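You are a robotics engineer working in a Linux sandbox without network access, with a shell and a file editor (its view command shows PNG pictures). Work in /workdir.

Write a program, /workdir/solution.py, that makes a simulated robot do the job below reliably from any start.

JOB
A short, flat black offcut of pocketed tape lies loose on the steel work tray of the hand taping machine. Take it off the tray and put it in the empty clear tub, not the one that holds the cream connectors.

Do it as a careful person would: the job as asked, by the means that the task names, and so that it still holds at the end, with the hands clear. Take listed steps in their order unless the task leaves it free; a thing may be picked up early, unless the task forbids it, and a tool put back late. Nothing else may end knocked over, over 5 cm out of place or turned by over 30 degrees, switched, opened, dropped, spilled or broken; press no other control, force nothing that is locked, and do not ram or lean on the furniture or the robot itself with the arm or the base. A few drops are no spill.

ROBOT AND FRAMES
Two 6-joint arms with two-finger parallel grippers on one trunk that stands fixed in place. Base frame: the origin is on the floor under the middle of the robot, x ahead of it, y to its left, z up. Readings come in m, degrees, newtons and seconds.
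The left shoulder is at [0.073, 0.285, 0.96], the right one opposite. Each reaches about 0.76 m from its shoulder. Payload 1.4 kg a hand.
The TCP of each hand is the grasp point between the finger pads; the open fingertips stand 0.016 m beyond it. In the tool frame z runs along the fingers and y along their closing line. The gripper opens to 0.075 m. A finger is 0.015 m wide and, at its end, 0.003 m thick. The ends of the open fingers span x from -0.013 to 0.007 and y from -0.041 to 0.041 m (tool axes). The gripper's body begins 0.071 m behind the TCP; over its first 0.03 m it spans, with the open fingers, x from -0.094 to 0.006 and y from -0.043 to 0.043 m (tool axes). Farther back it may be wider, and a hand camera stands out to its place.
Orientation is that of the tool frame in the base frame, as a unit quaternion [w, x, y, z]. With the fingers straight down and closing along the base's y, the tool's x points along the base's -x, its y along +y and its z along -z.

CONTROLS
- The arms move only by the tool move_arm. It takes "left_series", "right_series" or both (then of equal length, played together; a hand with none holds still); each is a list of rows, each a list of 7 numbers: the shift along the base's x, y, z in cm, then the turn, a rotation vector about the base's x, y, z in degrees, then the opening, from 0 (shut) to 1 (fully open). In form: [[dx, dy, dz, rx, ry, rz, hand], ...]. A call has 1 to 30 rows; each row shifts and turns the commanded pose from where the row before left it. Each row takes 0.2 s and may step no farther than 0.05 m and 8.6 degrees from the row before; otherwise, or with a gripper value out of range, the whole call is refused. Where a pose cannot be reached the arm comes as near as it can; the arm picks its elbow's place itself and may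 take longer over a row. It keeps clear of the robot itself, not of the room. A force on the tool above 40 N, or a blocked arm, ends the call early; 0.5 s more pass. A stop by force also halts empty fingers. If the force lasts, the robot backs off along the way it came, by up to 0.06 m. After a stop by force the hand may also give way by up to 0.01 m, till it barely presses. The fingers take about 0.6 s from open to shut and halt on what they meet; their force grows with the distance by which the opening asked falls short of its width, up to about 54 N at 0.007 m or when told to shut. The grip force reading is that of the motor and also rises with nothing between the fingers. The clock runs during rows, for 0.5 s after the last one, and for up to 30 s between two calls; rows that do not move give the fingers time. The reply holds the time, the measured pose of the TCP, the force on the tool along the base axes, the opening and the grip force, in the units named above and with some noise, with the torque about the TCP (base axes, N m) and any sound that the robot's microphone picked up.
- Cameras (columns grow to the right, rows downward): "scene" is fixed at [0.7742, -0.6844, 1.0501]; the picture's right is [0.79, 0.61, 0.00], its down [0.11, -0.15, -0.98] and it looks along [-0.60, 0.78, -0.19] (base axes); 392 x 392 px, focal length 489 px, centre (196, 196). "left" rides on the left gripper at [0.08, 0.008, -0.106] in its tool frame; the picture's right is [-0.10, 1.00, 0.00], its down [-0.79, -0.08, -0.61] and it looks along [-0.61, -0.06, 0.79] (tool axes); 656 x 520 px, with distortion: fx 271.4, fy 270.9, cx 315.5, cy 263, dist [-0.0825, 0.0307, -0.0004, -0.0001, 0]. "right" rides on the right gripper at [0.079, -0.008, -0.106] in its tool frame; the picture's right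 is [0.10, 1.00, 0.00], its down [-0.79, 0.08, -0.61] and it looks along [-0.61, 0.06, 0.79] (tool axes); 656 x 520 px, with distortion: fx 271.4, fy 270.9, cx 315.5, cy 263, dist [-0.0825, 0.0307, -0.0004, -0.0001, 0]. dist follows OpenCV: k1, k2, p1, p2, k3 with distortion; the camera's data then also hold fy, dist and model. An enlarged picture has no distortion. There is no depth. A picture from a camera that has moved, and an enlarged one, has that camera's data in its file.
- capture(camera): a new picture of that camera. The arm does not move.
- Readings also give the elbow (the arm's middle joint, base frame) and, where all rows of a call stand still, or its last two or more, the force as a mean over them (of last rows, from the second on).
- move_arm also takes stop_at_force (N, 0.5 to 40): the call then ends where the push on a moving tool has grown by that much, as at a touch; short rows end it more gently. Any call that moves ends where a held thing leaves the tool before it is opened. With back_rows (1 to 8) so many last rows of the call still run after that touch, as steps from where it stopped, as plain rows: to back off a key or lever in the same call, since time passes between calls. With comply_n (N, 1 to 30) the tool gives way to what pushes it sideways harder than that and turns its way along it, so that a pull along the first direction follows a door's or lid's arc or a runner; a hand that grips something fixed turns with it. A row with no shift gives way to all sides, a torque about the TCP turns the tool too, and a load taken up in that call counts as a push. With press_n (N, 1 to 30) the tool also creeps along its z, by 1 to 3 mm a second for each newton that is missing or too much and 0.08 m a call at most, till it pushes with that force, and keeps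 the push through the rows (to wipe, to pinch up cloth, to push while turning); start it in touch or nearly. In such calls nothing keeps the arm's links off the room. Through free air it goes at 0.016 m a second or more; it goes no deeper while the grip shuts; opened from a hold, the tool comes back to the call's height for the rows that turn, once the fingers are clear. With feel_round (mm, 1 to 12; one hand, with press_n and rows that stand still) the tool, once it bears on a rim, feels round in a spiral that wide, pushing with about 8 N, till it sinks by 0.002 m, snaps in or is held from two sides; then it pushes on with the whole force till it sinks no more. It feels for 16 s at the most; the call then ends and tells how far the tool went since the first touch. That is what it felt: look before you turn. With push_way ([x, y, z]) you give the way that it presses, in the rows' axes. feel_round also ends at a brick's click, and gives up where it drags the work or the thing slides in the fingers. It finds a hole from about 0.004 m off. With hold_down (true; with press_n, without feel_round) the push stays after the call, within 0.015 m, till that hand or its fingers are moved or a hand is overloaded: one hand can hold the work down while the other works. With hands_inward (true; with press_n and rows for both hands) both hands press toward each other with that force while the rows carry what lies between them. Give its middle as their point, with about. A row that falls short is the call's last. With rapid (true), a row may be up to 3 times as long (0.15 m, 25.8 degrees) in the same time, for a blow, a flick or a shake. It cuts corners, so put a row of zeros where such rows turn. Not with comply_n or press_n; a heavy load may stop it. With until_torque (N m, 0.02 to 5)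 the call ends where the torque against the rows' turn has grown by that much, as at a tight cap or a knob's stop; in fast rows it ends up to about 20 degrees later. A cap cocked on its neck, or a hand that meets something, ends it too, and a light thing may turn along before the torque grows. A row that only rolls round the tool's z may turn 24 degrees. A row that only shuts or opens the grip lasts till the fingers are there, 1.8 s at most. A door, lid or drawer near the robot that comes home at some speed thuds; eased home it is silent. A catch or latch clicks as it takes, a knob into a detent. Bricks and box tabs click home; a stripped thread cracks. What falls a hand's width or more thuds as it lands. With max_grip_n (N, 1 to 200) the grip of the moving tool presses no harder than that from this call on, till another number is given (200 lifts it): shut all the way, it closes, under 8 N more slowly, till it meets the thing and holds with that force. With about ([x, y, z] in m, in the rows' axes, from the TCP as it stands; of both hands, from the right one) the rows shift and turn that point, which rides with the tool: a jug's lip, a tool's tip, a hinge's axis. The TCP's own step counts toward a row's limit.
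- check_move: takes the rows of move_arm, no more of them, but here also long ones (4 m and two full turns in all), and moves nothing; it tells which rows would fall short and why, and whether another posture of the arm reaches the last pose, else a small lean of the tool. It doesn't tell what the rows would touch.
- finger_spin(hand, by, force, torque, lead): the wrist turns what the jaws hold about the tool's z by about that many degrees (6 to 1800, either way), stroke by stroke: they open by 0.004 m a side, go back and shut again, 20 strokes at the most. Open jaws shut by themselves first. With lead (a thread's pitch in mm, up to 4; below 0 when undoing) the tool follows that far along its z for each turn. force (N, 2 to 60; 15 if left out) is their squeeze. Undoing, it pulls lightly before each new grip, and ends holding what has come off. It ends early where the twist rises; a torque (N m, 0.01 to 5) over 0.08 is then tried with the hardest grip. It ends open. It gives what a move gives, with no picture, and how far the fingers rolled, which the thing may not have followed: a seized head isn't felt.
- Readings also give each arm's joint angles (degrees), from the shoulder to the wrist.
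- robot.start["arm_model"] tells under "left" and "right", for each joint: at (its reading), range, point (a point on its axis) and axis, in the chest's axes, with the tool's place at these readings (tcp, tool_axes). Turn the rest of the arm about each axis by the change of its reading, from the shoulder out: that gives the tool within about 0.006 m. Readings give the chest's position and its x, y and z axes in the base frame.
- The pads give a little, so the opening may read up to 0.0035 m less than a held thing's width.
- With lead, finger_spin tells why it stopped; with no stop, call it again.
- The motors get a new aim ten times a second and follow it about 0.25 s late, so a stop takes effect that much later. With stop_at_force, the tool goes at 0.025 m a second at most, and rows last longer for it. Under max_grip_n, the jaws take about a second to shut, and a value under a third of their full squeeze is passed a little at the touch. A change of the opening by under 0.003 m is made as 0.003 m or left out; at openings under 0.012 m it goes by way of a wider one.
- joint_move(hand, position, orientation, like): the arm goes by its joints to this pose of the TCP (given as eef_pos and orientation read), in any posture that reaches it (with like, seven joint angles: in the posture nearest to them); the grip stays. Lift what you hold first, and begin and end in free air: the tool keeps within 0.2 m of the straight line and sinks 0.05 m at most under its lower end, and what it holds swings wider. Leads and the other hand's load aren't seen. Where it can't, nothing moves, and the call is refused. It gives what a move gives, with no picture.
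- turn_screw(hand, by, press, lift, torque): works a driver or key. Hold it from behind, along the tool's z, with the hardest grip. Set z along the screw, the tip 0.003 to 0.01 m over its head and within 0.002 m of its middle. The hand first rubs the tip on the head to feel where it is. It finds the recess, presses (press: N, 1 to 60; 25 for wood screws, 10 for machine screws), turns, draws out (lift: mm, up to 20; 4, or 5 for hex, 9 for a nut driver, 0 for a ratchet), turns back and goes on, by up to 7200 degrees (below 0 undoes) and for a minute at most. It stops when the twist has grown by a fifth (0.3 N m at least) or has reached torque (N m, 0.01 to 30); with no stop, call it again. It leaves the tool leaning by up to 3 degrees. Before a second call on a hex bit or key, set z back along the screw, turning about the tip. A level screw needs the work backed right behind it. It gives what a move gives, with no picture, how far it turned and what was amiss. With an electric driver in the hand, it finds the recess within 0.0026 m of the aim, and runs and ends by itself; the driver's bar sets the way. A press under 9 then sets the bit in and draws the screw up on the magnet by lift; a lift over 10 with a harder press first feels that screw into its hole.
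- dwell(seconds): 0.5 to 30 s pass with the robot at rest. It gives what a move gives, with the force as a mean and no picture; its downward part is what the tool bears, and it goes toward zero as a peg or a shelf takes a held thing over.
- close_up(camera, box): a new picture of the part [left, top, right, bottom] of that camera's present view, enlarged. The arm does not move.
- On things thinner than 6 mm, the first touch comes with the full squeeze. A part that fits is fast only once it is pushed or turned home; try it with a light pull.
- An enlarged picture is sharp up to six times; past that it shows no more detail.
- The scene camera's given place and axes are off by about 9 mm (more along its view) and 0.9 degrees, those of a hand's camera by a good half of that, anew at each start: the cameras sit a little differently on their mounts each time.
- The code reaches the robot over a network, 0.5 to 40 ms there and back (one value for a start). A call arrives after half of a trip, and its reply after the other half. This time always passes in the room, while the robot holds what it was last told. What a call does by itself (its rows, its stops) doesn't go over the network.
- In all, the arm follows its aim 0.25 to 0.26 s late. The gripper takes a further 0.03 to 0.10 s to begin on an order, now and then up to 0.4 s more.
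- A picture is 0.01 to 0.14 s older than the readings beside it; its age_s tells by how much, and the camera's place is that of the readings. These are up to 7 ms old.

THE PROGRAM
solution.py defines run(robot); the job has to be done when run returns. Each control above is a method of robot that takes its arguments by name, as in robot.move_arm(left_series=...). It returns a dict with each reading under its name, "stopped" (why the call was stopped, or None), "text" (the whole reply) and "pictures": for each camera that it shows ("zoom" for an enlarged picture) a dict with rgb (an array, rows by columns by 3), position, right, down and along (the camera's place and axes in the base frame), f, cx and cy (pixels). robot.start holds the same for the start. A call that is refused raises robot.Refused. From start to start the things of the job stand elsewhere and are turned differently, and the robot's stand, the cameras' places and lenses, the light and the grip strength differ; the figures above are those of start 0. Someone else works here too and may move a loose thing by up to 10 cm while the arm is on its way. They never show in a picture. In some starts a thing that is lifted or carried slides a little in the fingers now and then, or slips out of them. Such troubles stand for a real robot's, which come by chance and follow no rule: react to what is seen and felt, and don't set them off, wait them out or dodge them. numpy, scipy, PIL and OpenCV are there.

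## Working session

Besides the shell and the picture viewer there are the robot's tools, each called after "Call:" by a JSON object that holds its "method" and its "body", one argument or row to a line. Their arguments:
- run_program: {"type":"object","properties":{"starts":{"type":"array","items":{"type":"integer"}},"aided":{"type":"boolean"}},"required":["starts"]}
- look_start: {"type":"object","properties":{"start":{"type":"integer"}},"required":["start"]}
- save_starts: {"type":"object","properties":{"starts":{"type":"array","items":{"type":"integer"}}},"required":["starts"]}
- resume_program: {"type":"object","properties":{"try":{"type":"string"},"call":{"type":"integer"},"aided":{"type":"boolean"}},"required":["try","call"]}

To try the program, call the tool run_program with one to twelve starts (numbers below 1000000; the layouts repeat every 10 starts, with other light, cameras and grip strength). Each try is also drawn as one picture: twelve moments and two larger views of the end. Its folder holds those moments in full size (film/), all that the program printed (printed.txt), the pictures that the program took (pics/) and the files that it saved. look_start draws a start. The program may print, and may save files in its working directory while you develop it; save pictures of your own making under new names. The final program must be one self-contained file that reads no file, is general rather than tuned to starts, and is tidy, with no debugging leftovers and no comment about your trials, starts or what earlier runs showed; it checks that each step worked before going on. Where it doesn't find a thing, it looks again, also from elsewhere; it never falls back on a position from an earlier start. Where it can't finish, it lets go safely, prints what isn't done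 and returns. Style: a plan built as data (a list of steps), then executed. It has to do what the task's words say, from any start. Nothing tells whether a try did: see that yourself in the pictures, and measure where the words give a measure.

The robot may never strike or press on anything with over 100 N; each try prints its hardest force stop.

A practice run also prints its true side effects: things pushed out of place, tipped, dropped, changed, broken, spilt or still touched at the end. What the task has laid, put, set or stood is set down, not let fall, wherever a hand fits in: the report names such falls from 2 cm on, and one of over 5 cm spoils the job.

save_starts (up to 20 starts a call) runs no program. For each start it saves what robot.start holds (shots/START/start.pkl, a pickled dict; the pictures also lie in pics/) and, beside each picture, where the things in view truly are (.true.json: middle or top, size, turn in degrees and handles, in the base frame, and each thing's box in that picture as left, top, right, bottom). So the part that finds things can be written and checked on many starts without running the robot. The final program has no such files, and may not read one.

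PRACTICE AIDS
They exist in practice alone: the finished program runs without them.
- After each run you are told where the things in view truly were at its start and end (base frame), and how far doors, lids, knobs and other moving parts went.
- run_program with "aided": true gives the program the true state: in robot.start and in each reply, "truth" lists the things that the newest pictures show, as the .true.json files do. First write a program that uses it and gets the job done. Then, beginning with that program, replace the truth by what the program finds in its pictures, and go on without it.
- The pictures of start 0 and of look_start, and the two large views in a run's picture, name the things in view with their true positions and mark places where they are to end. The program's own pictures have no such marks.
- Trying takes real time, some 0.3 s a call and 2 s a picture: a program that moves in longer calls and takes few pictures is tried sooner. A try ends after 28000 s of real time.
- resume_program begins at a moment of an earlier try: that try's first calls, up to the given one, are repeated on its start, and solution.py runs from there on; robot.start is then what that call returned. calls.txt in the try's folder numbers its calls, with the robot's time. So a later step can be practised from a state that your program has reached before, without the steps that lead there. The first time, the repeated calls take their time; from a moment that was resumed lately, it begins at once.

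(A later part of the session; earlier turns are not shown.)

```bash
cd /workdir; cat src/a_base.py src/c_arm.py src/d_plan.py
```

```text
"""Take the tape offcut off the steel tray and put it in the empty clear tub.

The offcut is as long as the tub and the tub narrows downward, so the offcut
goes in sloping: one end is set on the floor in a corner, and the other end is
laid against the opposite corner, below the rim.

Poses are 4 x 4 matrices in the base frame. Lengths are in metres.
"""
import contextlib
import copy
import itertools
from collections import namedtuple

import cv2
import numpy as np
from scipy import ndimage
from scipy.optimize import least_squares
from scipy.spatial.transform import Rotation

DEG = np.pi / 180

# The offcut: x along it, z out of the face that shows the pockets.
TAPE_HALF = np.array([0.080, 0.012, 0.003])
POCKET_HALF = (0.0041, 0.0055)
POCKET_XS = (np.arange(10) - 4.5) * 0.016

# The tubs: origin in the middle of the foot, x along the long side; rim and foot are outer half sizes.
TubShape = namedtuple("TubShape", "rim foot height")
EMPTY_TUB = TubShape(np.array([0.080, 0.055]), np.array([0.074, 0.049]), 0.060)
CONNECTOR_TUB = TubShape(np.array([0.100, 0.0675]), np.array([0.0955, 0.063]), 0.045)
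TUB_WALL = 0.003
TUB_FLOOR = 0.004
RIM_ROUNDING = 0.0115
FOOT_ROUNDING = 0.008
TUB_CORNERS = np.array([(1, 1), (-1, 1), (-1, -1), (1, -1)])

# The offcut slides into the tub along a straight line that ends just beyond a corner, so that
# its low end bears on both walls when its high end passes the rim.
SLANT = 27.5 * DEG    # to the tub's long side
SLOPE = 16 * DEG
Stage = namedtuple("Stage", "gap height")    # of the low end, to the corner and over the floor
ABOVE = Stage(0.008, 0.075)
INSIDE = Stage(0.002, 0.040)
SEATING = [Stage(-0.0015, 0.024), Stage(-0.004, 0.012), Stage(-0.0055, 0.002), Stage(-0.0055, -0.005)]
SEATED = Stage(-0.001, -0.005)
RESTING = Stage(-0.004, -0.002)
MOST_SEATINGS = 3     # each one nudges the tub

# The machine, as (lower corner, upper corner), from the top of its green button.
BUTTON_HEIGHT = 0.722
BUTTON_RADIUS = 0.013
TRAY = np.array([[0.140, -0.157, -0.006], [0.400, 0.440, 0.014]])
TRAY_HALF = np.ptp(TRAY, axis=0)[:2] / 2
MACHINE_PARTS = np.array([
    [[0.400, -0.160, 0.0], [0.404, 0.370, 0.135]],      # back wall of the tray
    [[0.240, -0.160, 0.0], [0.404, -0.156, 0.135]],     # side wall of the tray
    [[0.040, -0.160, 0.0], [0.120, 0.800, 0.040]],      # tape track
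    [[0.120, 0.150, 0.0], [0.142, 0.195, 0.045]],       # sensor beside the track
    [[0.150, -0.800, -0.2], [0.280, -0.225, 0.200]],    # carrier reel
])

# Places to look from: the tool's position from the button, and its yaw in degrees.
LOOKOUTS = [((0.19, 0.00, 0.23), 0), ((0.19, 0.15, 0.23), 0), ((0.24, -0.03, 0.21), -70),
            ((0.22, 0.12, 0.21), 60), ((0.12, -0.05, 0.25), 0), ((0.24, 0.10, 0.21), -60)]
PARKING = (0.22, 0.25, 1.0)
MOST_SETBACKS = 14

GRIP_FORCE = 20
TOUCH_FORCE = 9
HOVER = 0.07
HAND_ROOM = 0.014
JOINT_ROOM = 10 * DEG
TIP = np.array([0.0005, 0.0, 0.016])
FULL_OPENING = 0.075
PICK_OPENING = 0.044
RELEASE_OPENING = 0.034
TOOL_DOWN = np.diag([1.0, -1.0, -1.0])
JOINT_LAG = np.array([0.15, 0.55, 0.28, 0.12, 0.28, 0.12]) * DEG    # how far friction keeps each joint behind


class Setback(Exception):
    """A step did not work."""


# ---------------------------------------------------------------- geometry

def turn(vector):
    return cv2.Rodrigues(np.asarray(vector, float))[0]


def turn_vector(rotation):
    return Rotation.from_matrix(rotation).as_rotvec()


def yaw_pitch_roll(yaw, pitch=0.0, roll=0.0):
    return turn([0, 0, yaw]) @ turn([0, pitch, 0]) @ turn([roll, 0, 0])


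def frame(rotation=np.eye(3), position=(0, 0, 0)):
    pose = np.eye(4)
    pose[:3, :3], pose[:3, 3] = rotation, position
    return pose


def inverse(pose):
    return frame(pose[:3, :3].T, -pose[:3, :3].T @ pose[:3, 3])


def carry(pose, points):
    return np.asarray(points, float) @ pose[:3, :3].T + pose[:3, 3]


def shifted(pose, shift):
    return frame(pose[:3, :3], pose[:3, 3] + shift)


def turned(pose, rotation):
    """The pose turned about its own origin; the rotation is in base axes."""
    return frame(rotation @ pose[:3, :3], pose[:3, 3])


def between(start, end, share):
    twist = turn_vector(end[:3, :3] @ start[:3, :3].T)
    return shifted(turned(start, turn(share * twist)), share * (end - start)[:3, 3])


def apart(a, b):
    """Distance and angle between two poses."""
    return np.linalg.norm((a - b)[:3, 3]), np.linalg.norm(turn_vector(a[:3, :3] @ b[:3, :3].T))


def unit(vectors):
    return vectors / np.linalg.norm(vectors, axis=-1, keepdims=True)


def box_points(low, high, step):
    axes = [np.linspace(a, b, int(np.ceil(abs(b - a) / step)) + 1) for a, b in zip(low, high)]
    return np.array(list(itertools.product(*axes)))


def box_distance(points, middle, half):
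    """Signed distance from a box, in two or three dimensions."""
    over = np.abs(points - middle) - half
    return np.linalg.norm(np.maximum(over, 0), axis=-1) + np.minimum(over.max(-1), 0)


def like(pose, other):
    """The pose of a thing with two equal ends, with its x pointing as the other's does."""
    return pose if pose[:3, 0] @ other[:3, 0] >= 0 else pose @ frame(turn([0, 0, np.pi]))


TAPE_CORNERS = box_points(-TAPE_HALF, TAPE_HALF, 1.0)
TAPE_POINTS = box_points(-TAPE_HALF, TAPE_HALF, 0.008)


def gripper_parts(opening):
    """Convex pieces that make up the gripper, as their corners in the tool frame."""
    sections = [(0.016, -0.005, 0.003), (-0.009, -0.030, 0.008), (-0.034, -0.058, 0.018),
                (-0.045, -0.094, 0.024), (-0.061, -0.094, 0.024)]    # z, heel's x, thickness
    parts = []
    for side in (-1, 1):
        rings = [[(x, side * (opening / 2 + y), z) for x in (heel, 0.007) for y in (0, thick)]
                 for z, heel, thick in sections]
        parts += [np.array(a + b) for a, b in zip(rings, rings[1:])]
    parts.append(box_points((-0.094, -0.043, -0.055), (0.007, 0.043, -0.101), 1.0))
    parts.append(box_points((-0.095, -0.030, -0.101), (-0.014, 0.030, -0.170), 1.0))
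    return parts


def gripper_points(opening, camera):
    """Points on the gripper's skin, in the tool frame; camera is its camera's place."""
    points = [box_points(camera - (0.018, 0.015, 0.025), camera + (0.022, 0.015, 0.012), 0.012)]
    for part in gripper_parts(opening):
        for i, j in itertools.combinations(range(8), 2):
            if i ^ j in (1, 2, 4):
                count = int(np.linalg.norm(part[i] - part[j]) / 0.004) + 2
                points.append(np.linspace(part[i], part[j], count))
    return np.vstack(points)



# ---------------------------------------------------------------- the robot

class Arm:
    """Kinematics of one arm, for many postures at once."""

    def __init__(self, start, side):
        model = start["arm_model"][side]
        chest = frame(np.array(start["chest axes"]).T, start["chest position"])
        self.moving = np.ptp(model["range"], axis=1) > 0
        self.home = np.radians(model["at"])[self.moving]
        self.low, self.high = np.radians(model["range"])[self.moving].T
        self.low[2] = 28 * DEG    # a nearly straight elbow steers badly
        self.points = carry(chest, model["point"])[self.moving]
        self.axes = unit(np.array(model["axis"])[self.moving] @ chest[:3, :3].T)
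        tool_axes = Rotation.from_matrix(np.array(model["tool_axes"]).T).as_matrix()
        self.home_pose = chest @ frame(tool_axes, model["tcp"])
        self.twists = np.zeros((6, 4, 4))
        self.twists[:, :3, :3] = np.cross(np.eye(3), self.axes[:, None])
        self.twists[:, :3, 3] = np.cross(self.points, self.axes)

    def forward(self, angles):
        """The tool's poses, and how each joint shifts and turns them."""
        poses = np.tile(np.eye(4), (len(angles), 1, 1))
        axes, points = [], []
        for axis, point, twist, angle in zip(self.axes, self.points, self.twists, (angles - self.home).T):
            axes.append(poses[:, :3, :3] @ axis)
            points.append(poses[:, :3, :3] @ point + poses[:, :3, 3])
            angle = angle[:, None, None]
            poses = poses @ (np.eye(4) + np.sin(angle) * twist + (1 - np.cos(angle)) * (twist @ twist))
        poses = poses @ self.home_pose
        shifts = np.cross(axes, poses[:, :3, 3] - points)
        return poses, np.concatenate([shifts, axes], -1).transpose(1, 2, 0)

    def solve(self, poses):
        """Joint angles for the poses, and the least angle left to a limit (below 0: out of reach)."""
        angles = np.tile(self.home, (len(poses), 1))
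        scale = np.array([1, 1, 1, 0.2, 0.2, 0.2])[:, None]
        for _ in range(14):
            reached, effect = self.forward(angles)
            twist = turn_vector(poses[:, :3, :3] @ reached[:, :3, :3].transpose(0, 2, 1))
            miss = np.c_[(poses - reached)[:, :3, 3], twist][..., None] * scale
            effect = (effect * scale).transpose(0, 2, 1)
            step = np.linalg.solve(effect @ effect.transpose(0, 2, 1) + 2e-5 * np.eye(6), effect @ miss)[..., 0]
            angles += step * np.minimum(1, 0.6 / (np.abs(step).max(1, keepdims=True) + 1e-9))
            angles[:, :5] = np.clip(angles[:, :5], self.low[:5] - 0.1, self.high[:5] + 0.1)
        angles[:, 5] = (angles[:, 5] + np.pi) % (2 * np.pi) - np.pi
        slack = (np.minimum(angles - self.low, self.high - angles) * (1, 1, 0.45, 1, 1, 1)).min(1)
        return angles, np.where(np.abs(miss).max((1, 2)) < 0.001, slack, -1.0)


class Hand:
    """One arm with its gripper and camera. Its poses are the readings, set level by its pictures."""

    def __init__(self, robot, side):
        self.robot, self.side, self.arm = robot, side, Arm(robot.start, side)
        self.readings, self.asked_opening = robot.start, FULL_OPENING
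        self.lag = np.zeros(6)
        self.level, self.camera_shift, self.camera_score = np.eye(3), np.zeros(3), 0.5
        self.wide_picture = robot.start["pictures"][side]
        self.mount = inverse(self.pose) @ camera_pose(self.wide_picture)
        self.level = self.first_level = levelling_turn(self.view(self.wide_picture), 8 * DEG)

    @property
    def pose(self):
        w, x, y, z = self.readings[self.side + "_orientation"]
        return frame(self.level @ Rotation.from_quat([x, y, z, w]).as_matrix(),
                     self.readings[self.side + "_eef_pos"])

    @property
    def opening(self):
        return self.readings[self.side + "_width"]

    @property
    def camera(self):
        """The camera's pose in the tool frame."""
        return shifted(self.mount, self.camera_shift)

    def skin(self, opening):
        return gripper_points(opening, self.camera[:3, 3])

    def solve(self, poses):
        poses = np.array(poses)
        poses[:, :3, :3] = self.level.T @ poses[:, :3, :3]
        return self.arm.solve(poses)

    def view(self, picture):
        return View(picture, self.pose @ self.camera, self.pose, self.opening)

    def look(self, points=None):
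        """A new picture: the whole view, or enlarged round the points."""
        if points is None:
            return self.view(self.robot.capture(camera=self.side)["pictures"][self.side])
        wide = self.view(self.wide_picture)
        size = np.array(wide.grey.shape[::-1])
        pixels = np.clip(wide.project(points), 0, size)
        half = size / 2 * np.clip((np.ptp(pixels, axis=0) / size).max(), 0.3, 0.8)
        middle = np.clip((pixels.min(0) + pixels.max(0)) / 2, half, size - half)
        box = [int(value) for value in np.r_[middle - half, middle + half]]
        return self.view(self.robot.close_up(camera=self.side, box=box)["pictures"]["zoom"])

    def locate_camera(self, view):
        """Correct the camera's place on the hand where the empty fingertips show clearly."""
        bare = copy.copy(view)
        bare.hidden = np.zeros_like(view.hidden)
        fit = fit_edges(bare, finger_edges(view.opening), view.tool, 0.004, 0.1 * DEG,
                        (0.006, 0.004, 0.002, 0.001, 0.0006))
        if fit.seen > 0.8 and fit.score > self.camera_score:
            self.camera_score = fit.score
            self.camera_shift = self.camera_shift - (inverse(view.tool) @ fit.pose)[:3, 3]
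            view.place(self.pose @ self.camera)

    def level_by(self, standing):
        """Correct the hand's tilt by the measured pose of a thing that stands upright; give that pose anew."""
        in_tool = inverse(self.pose) @ standing
        self.level = turn(np.cross(standing[:3, 2], (0, 0, 1))) @ self.level
        return self.pose @ in_tool

    def send(self, rows, **options):
        rows = [[*map(float, row), self.asked_opening / FULL_OPENING] for row in rows]
        for first in range(0, len(rows), 30):
            self.readings = self.robot.move_arm(**{self.side + "_series": rows[first:first + 30]}, **options)
            if self.readings["stopped"]:
                self.lag = np.zeros(6)
                raise Setback(f"the {self.side} arm was stopped: {self.readings['stopped']}")

    def follow(self, path, stride):
        """Go through the path's poses, by stride in each row at most, leading each joint by its lag."""
        poses = [self.pose]
        for end in path:
            start, (distance, angle) = poses[-1], apart(poses[-1], end)
            count = int(max(distance, 0.25 * angle) / stride) + 1
            poses += [between(start, end, row / count) for row in range(1, count + 1)]
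        angles = self.solve(poses)[0]
        rows = []
        for a, b, change, effect in zip(poses, poses[1:], np.diff(angles, axis=0), self.arm.forward(angles)[1]):
            lag = np.clip(self.lag + JOINT_LAG * change / (0.1 * DEG), -JOINT_LAG, JOINT_LAG)
            step = np.r_[(b - a)[:3, 3], self.level.T @ turn_vector(b[:3, :3] @ a[:3, :3].T)]
            rows.append((step + effect @ (lag - self.lag)) * np.repeat([100, 1 / DEG], 3))
            self.lag = lag
        self.send(rows + [np.zeros(6)] * 2)
        self.lag = np.clip(self.lag + angles[-1] - self.solve([self.pose])[0][0], -JOINT_LAG, JOINT_LAG)

    def reach(self, goal, tolerance, stride=0.008, tries=3):
        """Go straight to the goal and correct what is left; going down, feel for things in the way."""
        legs = int(max(self.pose[2, 3] - goal[2, 3], 0) / 0.04)
        for leg in range(legs + tries):
            downward = goal[2, 3] < self.pose[2, 3]
            self.follow([between(self.pose, goal, 1 / max(legs + 1 - leg, 1))], stride)
            if downward and self.readings[self.side + "_force"][2] > TOUCH_FORCE:
                raise Setback("something is in the way below the hand")
            distance, angle = apart(self.pose, goal)
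            if max(distance, 0.1 * angle) < tolerance:
                break

    def set_opening(self, opening):
        self.asked_opening = opening
        self.send(np.zeros((3, 6)), max_grip_n=GRIP_FORCE)

    def joint_path(self, goal):
        """The poses that the tool passes when the joints go evenly to the goal."""
        angles, slack = self.solve([self.pose, goal])
        if slack[1] < 0:
            raise Setback(f"the {self.side} arm cannot reach where it has to go")
        count = int(np.ptp(angles, axis=0).max() / (5 * DEG)) + 4
        poses = self.arm.forward(np.linspace(*angles, count))[0]
        return np.array([turned(pose, self.level) for pose in poses])


# ---------------------------------------------------------------- planning

class Room:
    """What stands round the tray."""

    def __init__(self, button):
        self.button, self.tub, self.connector_tub = button, None, None

    @property
    def tray(self):
        """The middle of the tray's top."""
        return frame(position=self.button + np.r_[TRAY.mean(0)[:2], TRAY[1, 2]])

    def hide_walls(self, view):
        """Leave out of a picture what a wall of the tray hides from a camera beyond it."""
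        back, side = self.button + MACHINE_PARTS[:2]
        x, y, _ = view.camera[:3, 3]
        for wall, beyond in ((back, x > back[0, 0]), (side, y < side[1, 1])):
            if beyond:
                view.hide(box_points(*wall, 1.0), 0.003)

    def clearance(self, poses, points):
        """For each pose, how near the points that ride with it come to the machine or a tub."""
        tubs = [(self.tub, EMPTY_TUB), (self.connector_tub, CONNECTOR_TUB)]
        nearest = []
        for pose in poses:
            placed = carry(pose, points)
            gaps = [box_distance(placed - self.button, part.mean(0), np.ptp(part, axis=0) / 2)
                    for part in MACHINE_PARTS]
            for tub, shape in tubs:
                if tub is not None:
                    local = carry(inverse(tub), placed)
                    gaps.append(np.hypot(wall_distance(shape, local), np.maximum(local[:, 2] - shape.height, 0)))
            nearest.append(np.min(gaps))
        return np.array(nearest)


def wall_distance(shape, points):
    """How far points in a tub's frame lie outside its wall, measured level."""
    share = np.clip(points[:, 2:] / shape.height, 0, 1)
    half = shape.foot + share * (shape.rim - shape.foot) - TUB_WALL / 2
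    return box_distance(points[:, :2], 0, half - FOOT_ROUNDING) - FOOT_ROUNDING


def tape_in_tub(corner, roll, stage, slope=SLOPE):
    """The offcut's pose in the tub's frame, with its +x end toward the corner."""
    rotation = yaw_pitch_roll(np.arctan2(corner[1] * np.sin(SLANT), corner[0] * np.cos(SLANT)), slope, roll)
    corners = TAPE_CORNERS @ rotation.T
    level = corner * (EMPTY_TUB.foot - TUB_WALL - stage.gap - (corners[:, :2] * corner).max(0))
    return frame(rotation, np.r_[level, TUB_FLOOR + stage.height - corners[:, 2].min()])


def hold_at(end, offset, pitch):
    """The tool's pose in the offcut's frame, with the fingertips level with its underside."""
    tips = frame(yaw_pitch_roll(0, pitch) @ TOOL_DOWN, (offset, 0, 0.005 * abs(np.sin(pitch)) - TAPE_HALF[2]))
    return frame(turn([0, 0, end])) @ tips @ frame(position=-TIP)


def ease(hand, room, poses, points):
    """How much room the joints, and the points that ride with the tool, have: 1 is plenty, 0 is none."""
    return min(1, hand.solve(poses)[1].min() / JOINT_ROOM, room.clearance(poses, points).min() / HAND_ROOM)


def best_placing(hand, room, hold, needed):
    """For a hold on the offcut, the best (score, corner of the tub, roll) over needed, or None."""
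    choices = list(itertools.product(TUB_CORNERS, np.array(sorted(range(-32, 33, 4), key=abs)) * DEG))
    ways = np.array([[room.tub @ tape_in_tub(corner, roll, stage) @ hold for stage in (ABOVE, INSIDE, SEATED)]
                     for corner, roll in choices])
    joints = hand.solve(ways[:, ::2].reshape(-1, 4, 4))[1].reshape(len(choices), -1).min(1) / JOINT_ROOM
    skin, best = hand.skin(RELEASE_OPENING), None
    for (corner, roll), way, free in zip(choices, ways, np.minimum(joints, 1)):
        camera_over_rim = (inverse(room.tub) @ way[1] @ hand.camera)[2, 3] - EMPTY_TUB.height
        cost = 0.4 * abs(roll) + 8 * max(0.07 - camera_over_rim, 0)
        if free - cost > needed:
            score = min(free, room.clearance(way[1:], skin).min() / HAND_ROOM) - cost
            if score > needed:
                needed, best = score, (score, corner, roll)
    return best


def best_hold(hand, room, tape):
    """The hold with which the offcut is best taken from where it lies and laid in the tub."""
    offsets, pitches = (0.01, 0, -0.01, -0.02, -0.03, -0.04), np.array([-8, 0, 6, 11, 16, 21, 26]) * DEG
    holds = sorted((0.3 * abs(pitch - 6 * DEG) + 3 * abs(offset), offset, pitch)
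                   for offset, pitch in itertools.product(offsets, pitches))
    skin, best, needed = hand.skin(PICK_OPENING), None, -0.3
    for cost, offset, pitch in holds:
        grasps = {end: tape @ hold_at(end, offset, pitch) for end in (0, np.pi)}
        taking, end = max((ease(hand, room, [grasp, shifted(grasp, (0, 0, HOVER))], skin), end)
                          for end, grasp in grasps.items())
        taking = min(1.3 * taking, 1)
        if taking > max(0.1, needed + cost):
            placing = best_placing(hand, room, hold_at(0, offset, pitch), needed + cost)
            if placing:
                best, needed = (end, offset, pitch), min(taking, placing[0]) - cost
    if best is None:
        raise Setback("no hold on the offcut leaves the hand enough room")
    return hold_at(*best)
```

```bash
cd /workdir; cat src/b_vision.py
```

```text
# ---------------------------------------------------------------- pictures

def camera_pose(picture):
    axes = np.array([picture["right"], picture["down"], picture["along"]], float).T
    return frame(Rotation.from_matrix(axes).as_matrix(), picture["position"])


class View:
    """A hand camera's picture, with the best known poses of the camera and the tool."""

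    def __init__(self, picture, camera, tool, opening):
        self.rgb = np.asarray(picture["rgb"], np.uint8)
        self.grey = cv2.cvtColor(self.rgb, cv2.COLOR_RGB2GRAY).astype(np.float32)
        self.lens = np.array([[picture["f"], 0, picture["cx"] - 0.5],
                              [0, picture.get("fy", picture["f"]), picture["cy"] - 0.5],
                              [0, 0, 1]])
        self.dist = np.array(picture.get("dist", np.zeros(5)), float)
        self.tool, self.opening = tool, opening
        self.place(camera)

    def place(self, camera):
        self.camera, self.hidden = camera, np.zeros(self.grey.shape, np.uint8)
        for part in gripper_parts(self.opening):
            self.hide(carry(self.tool, part), 0.001)

    def project(self, points):
        local = carry(inverse(self.camera), points)
        flat = np.clip(local[..., :2] / np.maximum(local[..., 2:], 1e-3), -3, 3)
        r2 = (flat ** 2).sum(-1, keepdims=True)
        flat = flat * (1 + r2 * (self.dist[0] + r2 * self.dist[1]))
        return flat * self.lens[[0, 1], [0, 1]] + self.lens[:2, 2]

    def rays(self, pixels):
        flat = cv2.undistortPoints(np.asarray(pixels, float).reshape(-1, 1, 2), self.lens, self.dist)
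        return unit(np.c_[flat[:, 0], np.ones(len(flat))] @ self.camera[:3, :3].T)

    def hide(self, corners, margin):
        """Leave out what lies behind a convex thing."""
        grown = (corners[:, None] + box_points([-margin] * 3, [margin] * 3, 1.0)).reshape(-1, 3)
        cv2.fillConvexPoly(self.hidden, cv2.convexHull(self.project(grown).astype(np.int32)), 1)

    def sample(self, points, image=None):
        """The picture's values at a 2-D array of points, and which of them can be seen."""
        pixels = self.project(points).astype(np.float32)
        values = cv2.remap(self.grey if image is None else image, pixels, None, cv2.INTER_LINEAR,
                           borderMode=cv2.BORDER_REPLICATE)
        return values, cv2.remap(self.hidden, pixels, None, cv2.INTER_NEAREST, borderValue=1) == 0

    def smoothed(self, pose, size):
        """The grey picture without the detail that is finer than size at the pose."""
        pixels = size * self.lens[0, 0] / np.linalg.norm((pose - self.camera)[:3, 3])
        return cv2.GaussianBlur(self.grey, (0, 0), max(pixels, 0.3))


def plane_grid(plane, half, step):
    x, y = np.meshgrid(*[np.arange(-h, h + step / 2, step) for h in half], indexing="ij")
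    return carry(plane, np.stack([x, y, 0 * x], -1))


def levelling_turn(view, limit):
    """The turn that lines the picture's straight edges up with the room's three axes."""
    ends = cv2.createLineSegmentDetector().detect(view.grey.astype(np.uint8))[0].reshape(-1, 2, 2)
    length = np.linalg.norm(ends[:, 0] - ends[:, 1], axis=1)
    column, row = ends.mean(1).astype(int).T
    near_gripper = cv2.dilate(view.hidden, np.ones((25, 25), np.uint8))
    keep = (length > 14) & (near_gripper[row, column] == 0)
    normals = unit(np.cross(view.rays(ends[keep, 0]), view.rays(ends[keep, 1])))
    weight = np.minimum(length[keep], 120) / 50

    def misses(vector):
        return np.abs(normals @ turn(vector).T).min(1)

    def support(vector):
        return weight @ np.exp(-(misses(vector) / DEG) ** 2) * (1 - 0.1 * (vector @ vector) / limit ** 2)

    best = max(box_points([-limit] * 3, [limit] * 3, DEG), key=support)
    for scale in (DEG, DEG / 2):
        best = least_squares(lambda v: misses(v) * np.sqrt(weight), best, loss="arctan", f_scale=scale).x
    return turn(best)


# An edge of a model. Seen from the model's +z, its left side is the brighter (shade 1) or the darker
# one (-1), or it is just a fine line (0); no other line runs beside it on its left (bare 1) or right (-1).
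Edge = namedtuple("Edge", "start end shade weight bare", defaults=[0])
Fit = namedtuple("Fit", "pose score seen")


def edge_answers(view, image, edges, pose, span):
    """Sideways offsets up to span; how strongly each edge shows at each, from 0 to 1; which edges
    are in sight; and how far a small shift and turn of the pose moves each of them sideways."""
    step, margin = 0.00025, 18
    count = round(span / step) + margin
    offsets = np.arange(-count, count + 1) * step
    start, end = carry(pose, [e.start for e in edges]), carry(pose, [e.end for e in edges])
    middle = (start + end) / 2
    left = unit(np.cross(view.camera[:3, 3] - middle, end - start))
    points = np.linspace(start, end, 12, axis=1)[:, :, None] + offsets[:, None] * left[:, None, None]
    values, seen = view.sample(points.reshape(-1, len(offsets), 3), image)
    profile = np.log(values + 25).reshape(points.shape[:3]).mean(1)
    profile -= profile[:, count:count + 1]
    seen = ndimage.minimum_filter1d(seen.reshape(points.shape[:3]).all(1), 9, axis=1)
    pixel = np.linalg.norm(middle - view.camera[:3, 3], axis=1).mean() / view.lens[0, 0]
    blur = max(0.0005, 0.6 * pixel) / step
    slope, bend = (ndimage.gaussian_filter1d(profile, blur, order=n, mode="nearest") * blur ** n for n in (1, 2))
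    shade, bare = np.array([(e.shade, e.bare) for e in edges]).T[..., None]
    strength = np.where(shade == 0, np.hypot(slope, 1.5 * bend) / 0.022, np.maximum(slope * shade, 0) / 0.08)
    answers = seen * strength / (1 + strength)
    cells = np.arange(margin, len(offsets) - margin)
    beside = np.take_along_axis(ndimage.maximum_filter1d(answers, 11, axis=1), cells + 13 * bare, 1)
    answers = np.maximum(answers[:, cells] - 0.7 * abs(bare) * beside, 0)
    return offsets[cells], answers, seen[:, count], np.c_[left, np.cross(middle - pose[:3, 3], left)]


def fit_edges(view, edges, guess, shift_spread, turn_spread, reaches):
    """Move a model from the guessed pose till its edges lie on the picture's edges."""
    pose, image = guess, view.smoothed(guess, 0.0002)
    weight = np.array([e.weight for e in edges], float)
    trust = np.eye(6) / shift_spread ** 2
    trust[3:, 3:] = guess[:3, :3] / np.square(turn_spread) @ guess[:3, :3].T
    for reach in reaches:
        offsets, answers, seen, moves = edge_answers(view, image, edges, pose, 3 * reach + 0.002)
        so_far = np.r_[(pose - guess)[:3, 3], turn_vector(pose[:3, :3] @ guess[:3, :3].T)]
        step = np.zeros(6)
        for _ in range(8):
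            near = np.exp(-0.5 * ((offsets - (moves @ step)[:, None]) / reach) ** 2)
            pull = answers ** 3 * near
            target = (pull @ offsets) / (pull.sum(1) + 1e-12)
            sure = weight * seen * (answers * near).max(1) / reach ** 2
            step = np.linalg.solve((moves.T * sure) @ moves + trust, moves.T @ (sure * target) - trust @ so_far)
        pose = shifted(turned(pose, turn(step[3:])), step[:3])
    offsets, answers, seen, _ = edge_answers(view, image, edges, pose, 0.004)
    standing_out = answers[:, np.abs(offsets) < 0.0006].max(1) - np.percentile(answers, 25, axis=1)
    weight_seen = weight * seen
    return Fit(pose, weight_seen @ standing_out / max(weight_seen.sum(), 1e-9), weight_seen.sum() / weight.sum())


def line_edges(start, end, shade, weight, piece):
    stops = np.linspace(start, end, int(np.linalg.norm(end - start) / piece) + 2)
    return [Edge(a, b, shade, weight) for a, b in zip(stops, stops[1:])]


def rectangle_edges(middle, half, shade, weight, piece=1.0, round_corner=0.0):
    """The edges of a level rectangle, with its inside on their left."""
    corners = [np.add(middle, (a * half[0], b * half[1], 0)) for a, b in ((1, 1), (-1, 1), (-1, -1), (1, -1))]
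    edges = []
    for a, b in zip(corners, corners[1:] + corners[:1]):
        trim = unit(b - a) * round_corner
        edges += line_edges(a + trim, b - trim, shade, weight, piece)
    return edges


# ---------------------------------------------------------------- finding things

def find_button(view):
    """The top of the machine's round green button, or None."""
    red, green, blue = np.moveaxis(cv2.GaussianBlur(view.rgb, (0, 0), 1).astype(float), -1, 0)
    is_green = (green > 1.15 * red + 5) & (green > 1.05 * blue + 5) & (green > 70)
    eye = view.camera[:3, 3]
    found = []
    for outline in cv2.findContours(is_green.astype(np.uint8), cv2.RETR_LIST, cv2.CHAIN_APPROX_NONE)[0]:
        rays = view.rays(outline)
        if len(rays) < 30 or rays[:, 2].max() > -0.5:
            continue
        ring = eye + rays * (BUTTON_HEIGHT - eye[2]) / rays[:, 2:]
        middle = (ring.min(0) + ring.max(0)) / 2
        radii = np.linalg.norm(ring - middle, axis=1)
        around, _ = view.sample(middle + 2.2 * (ring - middle)[None])
        misfit = abs(radii.mean() / BUTTON_RADIUS - 1) + 2 * radii.std() / radii.mean()
        if misfit < 0.6 and np.median(around) > 120:
            found.append((misfit, middle))
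    return min(found, key=lambda f: f[0])[1] if found else None


def fit_machine(view, button):
    """The button's place that best puts the tray's edges and walls on the picture's lines."""
    (front, side, _), (back, _, floor) = TRAY
    wall_front, (_, wall_end, top), ridge = MACHINE_PARTS[1, 0, 0], MACHINE_PARTS[0, 1], back + 0.002
    middle = np.array([(front + back) / 2, 0, floor])
    outline = np.array([(front, 0.2, floor), (front, side, floor), (wall_front, side, floor),
                        (wall_front, side, top), (ridge, side, top), (ridge, wall_end, top),
                        (back, wall_end, floor), (back, side, floor), (wall_front, side, floor)]) - middle
    edges = [edge for a, b in zip(outline, outline[1:]) for edge in line_edges(a, b, 0, 1, 0.03)]
    fit = fit_edges(view, edges, frame(position=button + middle), 0.008, 0.5 * DEG, (0.01, 0.006, 0.004, 0.002))
    return fit.pose[:3, 3] - middle if fit.score > 0.2 and fit.seen > 0.25 else button


def finger_edges(opening):
    """The outline of the two fingertips as their camera sees it, in the tool frame."""
    edges = []
    for side in (-1, 1):
        outline = [(-0.025, 0.0, -0.004), (-0.015, 0.0, 0.006), (-0.005, 0.0, 0.016), (0.006, 0.0005, 0.016),
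                   (0.006, 0.0025, 0.016), (0.006, 0.003, 0.014), (0.006, 0.005, 0.004), (0.006, 0.007, -0.006)]
        points = [np.array([x, side * (opening / 2 + y), z]) for x, y, z in outline]
        edges += [Edge(points[i], points[i + 1], side, 4 if i == 3 else 1) for i in (0, 1, 3, 5, 6)]
    return edges


POCKET_EDGES = [edge for x in POCKET_XS for edge in rectangle_edges(
    (x, 0, TAPE_HALF[2]), POCKET_HALF, 1, 1.0, round_corner=0.001)]


def faces(edge, eye):
    """Whether the side under an outline's edge is turned toward the eye, and by how much."""
    return (eye - edge.start) @ unit(np.cross(edge.end - edge.start, (0, 0, 1)))


def tape_edges(eye):
    """The offcut's outline as seen from eye, and its pockets; its ends count most."""
    edges = []
    for edge in rectangle_edges((0, 0, TAPE_HALF[2]), TAPE_HALF, -1, 0.7, piece=0.017, round_corner=0.001):
        drop = np.array([0, 0, 2 * TAPE_HALF[2] * (faces(edge, eye) > 0)])
        is_end = edge.start[0] == edge.end[0]
        edges.append(Edge(edge.start - drop, edge.end - drop, edge.shade, 1.5 if is_end else edge.weight))
    return edges + POCKET_EDGES


def fit_tape(view, guess, reaches=(0.0015, 0.001, 0.0006, 0.0006)):
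    edges = tape_edges(carry(inverse(guess), view.camera[:3, 3]))
    return fit_edges(view, edges, guess, 0.01, np.array([1.5, 10, 10]) * DEG, reaches)


def likeliest(fits, expected):
    """The fit with the most evidence; one at the expected place has a slight advantage."""
    return max(fits, key=lambda fit: fit.score * fit.seen ** 0.4 - 1.5 * min(apart(fit.pose, expected)[0], 0.02))


def pocket_rows(view, plane, half):
    """Rows of evenly spaced light spots near a plane, as (spot numbers, points), best first."""
    grid = plane_grid(plane, half, 0.001)
    grey, seen = view.sample(grid, view.smoothed(plane, 0.0005))
    shade = ndimage.gaussian_filter(np.log(grey + 25), 2.8)
    xx, yy = ndimage.correlate1d(shade, [1, -2, 1], 0), ndimage.correlate1d(shade, [1, -2, 1], 1)
    xy = np.gradient(np.gradient(shade, axis=0), axis=1)
    spot = -((xx + yy) / 2 + np.hypot((xx - yy) / 2, xy)) * 2.8 ** 2 * seen
    peaks = np.argwhere((spot == ndimage.maximum_filter(spot, 9)) & (spot > 0.015))
    strength, spots = spot[tuple(peaks.T)], grid[tuple(peaks.T)]
    gaps = np.linalg.norm(spots[:, None] - spots, axis=2)
    rows = []
    for first, second in np.argwhere((gaps > 0.011) & (gaps < 0.026)):
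        row, stride, number = {0: first, 1: second}, spots[second] - spots[first], 1
        while number < len(POCKET_XS) - 1 and number - max(row) < 3:
            number += 1
            last = max(row)
            misses = np.linalg.norm(spots - spots[row[last]] - stride * (number - last), axis=1)
            if misses.min() < 0.2 * np.linalg.norm(stride):
                row[number] = misses.argmin()
                stride = (stride + (spots[row[number]] - spots[row[last]]) / (number - last)) / 2
        if len(row) >= 4:
            rows.append(row)
    rows.sort(key=lambda row: -np.sqrt(strength[list(row.values())]).sum())
    taken, chosen = set(), []
    for row in rows:
        if len(taken & set(row.values())) < 2:
            taken |= set(row.values())
            chosen.append((np.array(list(row)), spots[list(row.values())]))
    return chosen[:4]


def pose_from_pockets(view, plane, xs, spots):
    """The offcut's pose that puts the pockets at xs on the lines of sight to the spots."""
    eye, normal = view.camera[:3, 3], plane[:3, 2]
    sights, along = unit(spots - eye), unit(spots[-1] - spots[0])
    flat = frame(np.c_[along, np.cross(normal, along), normal], spots.mean(0) - along * xs.mean())
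    pockets = np.c_[xs, 0 * xs, 0 * xs + TAPE_HALF[2]]

    def pose(change):
        return flat @ frame(yaw_pitch_roll(change[3], change[4]), change[:3])

    def misses(change):
        off = np.cross(carry(pose(change), pockets) - eye, sights).ravel()
        return np.r_[off / 0.0007, change[2] / 0.03, change[4] / (15 * DEG)]

    return pose(least_squares(misses, np.zeros(5), loss="soft_l1").x)


def find_tape(view, plane, half):
    """The offcut near a rectangle of a plane, whose middle is where it is most expected, or None."""
    fits = [fit_tape(view, plane), fit_tape(view, plane, (0.003, 0.002, 0.0012, 0.0008, 0.0006))]
    for numbers, spots in pocket_rows(view, plane, half):
        first = (len(POCKET_XS) - 1 - numbers.max()) // 2
        fits.append(fit_tape(view, pose_from_pockets(view, plane, POCKET_XS[first + numbers], spots)))
    fits = [fit for fit in fits if np.all(np.abs(carry(inverse(plane), fit.pose[:3, 3])) < (*half, 0.05))]
    if not fits:
        return None
    rough, pitch = likeliest(fits, plane).pose, POCKET_XS[1] - POCKET_XS[0]
    best = likeliest([fit_tape(view, rough @ frame(position=(n * pitch, 0, 0))) for n in range(-3, 4)], plane)
    return best if best.score > 0.3 and best.seen > 0.35 else None


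def cream_spots(view, plane, half):
    """Points of a plane at which the picture shows the connectors' cream and gold."""
    grid = plane_grid(plane, half, 0.002)
    rgb, seen = view.sample(grid, cv2.GaussianBlur(view.rgb, (0, 0), 1.5))
    red, green, blue = np.moveaxis(np.log(rgb + 15.0), -1, 0)
    yellow = (red + green) / 2 - blue
    cream = seen & (yellow > np.median(yellow[seen]) + 0.2) & (red - green < 0.3) if seen.any() else seen
    return grid[ndimage.binary_opening(cream, np.ones((3, 3)))]


def rounded_ring(half, radius, height):
    """Points round a level rectangle with round corners."""
    angles = (2 * np.arange(4)[:, None] + np.arange(3)) * 45 * DEG
    ring = (TUB_CORNERS * (half - radius))[:, None] + radius * np.stack([np.cos(angles), np.sin(angles)], -1)
    return np.c_[ring.reshape(-1, 2), np.full(angles.size, height)]


def ring_edges(ring, bare):
    edges = [edge for a, b in zip(ring, np.roll(ring, -1, 0)) for edge in line_edges(a, b, 0, 1, 0.014)]
    return [e._replace(bare=bare, weight=max(np.linalg.norm(e.end - e.start) / 0.014, 0.5)) for e in edges]


def tub_edges(shape, eye):
    """The lines that a clear tub shows to a camera at eye: its outline, and the inside of its near rim."""
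    shell = np.vstack([rounded_ring(shape.rim, RIM_ROUNDING, shape.height),
                       rounded_ring(shape.foot, FOOT_ROUNDING, 0)])
    flat = (shell - eye)[:, :2] / (eye[2] - shell[:, 2:])
    outline = shell[cv2.convexHull(flat.astype(np.float32), returnPoints=False)[:, 0]]
    inside = ring_edges(rounded_ring(shape.rim - TUB_WALL, RIM_ROUNDING - TUB_WALL, shape.height), 1)
    return ring_edges(outline, -1) + [e for e in inside if faces(e, eye) > 0.004 + 0.09 * (eye[2] - shape.height)]


def tub_guesses(view, shape, ground, half, yaws):
    """Poses on a rectangle of the ground plane at which a tub's rim and foot meet lines."""
    step = 0.0015
    image = view.smoothed(ground, 0.0005)
    span = np.array(half) + 0.11
    layers = []
    for height, size, weight in ((shape.height, shape.rim - 0.0005, 1.0), (0.002, shape.foot - 0.002, 0.4)):
        grey, seen = view.sample(plane_grid(ground @ frame(position=(0, 0, height)), span, step / 2), image)
        shade = ndimage.gaussian_filter(np.log(grey + 25), 1.0)
        dx, dy = np.gradient(shade)
        moments = [ndimage.gaussian_filter(m, 1.5)[::2, ::2] for m in (dx * dx, dx * dy, dy * dy)]
        layers.append((moments, ndimage.minimum_filter(seen, 7)[::2, ::2], size, weight))
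    centres = plane_grid(np.eye(4), span, step / 2)[::2, ::2]
    outside = np.any(np.abs(centres[..., :2]) > half, -1)
    guesses = []
    for yaw in yaws:
        total = 0
        for (xx, xy, yy), seen, size, weight in layers:
            for axis in (0, 1):
                c, s = np.cos(yaw + axis * np.pi / 2), np.sin(yaw + axis * np.pi / 2)
                across, along = c * c * xx + 2 * c * s * xy + s * s * yy, s * s * xx - 2 * c * s * xy + c * c * yy
                strength = np.sqrt(np.maximum(across - 2 * along, 0)) / 0.006
                line = np.where(seen, strength / (1 + strength), 0.2).astype(np.float32)
                run = np.linspace(-1, 1, 24) * (size[1 - axis] - 0.011)
                for side in (-1, 1):
                    cells = np.rint((side * size[axis] * np.array([c, s]) + np.outer(run, [-s, c])) / step)
                    mean = sum(np.roll(line, -cell, (0, 1)) for cell in cells.astype(int)) / len(run)
                    total = total + weight * np.log(mean + 0.15)
        total[outside] = -np.inf
        for _ in range(2):
            cell = np.unravel_index(total.argmax(), total.shape)
            guesses.append((total[cell], ground @ frame(turn([0, 0, yaw]), centres[cell])))
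            total[np.linalg.norm(centres - centres[cell], axis=-1) < 0.02] = -np.inf
    chosen = []
    for _, pose in sorted(guesses, key=lambda guess: -guess[0]):
        if all(np.any(np.array(apart(like(pose, other), other)) > (0.008, 5 * DEG)) for other in chosen):
            chosen.append(pose)
    return chosen


def fit_tub(view, shape, guess, reaches=(0.005, 0.003, 0.002, 0.0012, 0.0008)):
    edges = tub_edges(shape, carry(inverse(guess), view.camera[:3, 3]))
    return fit_edges(view, edges, guess, 0.006, np.array([1.4, 1.4, 3]) * DEG, reaches)


def find_tub(view, shape, ground, half, yaws):
    """The best fit of a tub on a rectangle of the ground plane, whose middle is where it is most expected."""
    guesses = [ground] + tub_guesses(view, shape, ground, half, yaws)[:8]
    return likeliest([fit_tub(view, shape, guess) for guess in guesses], ground)
```

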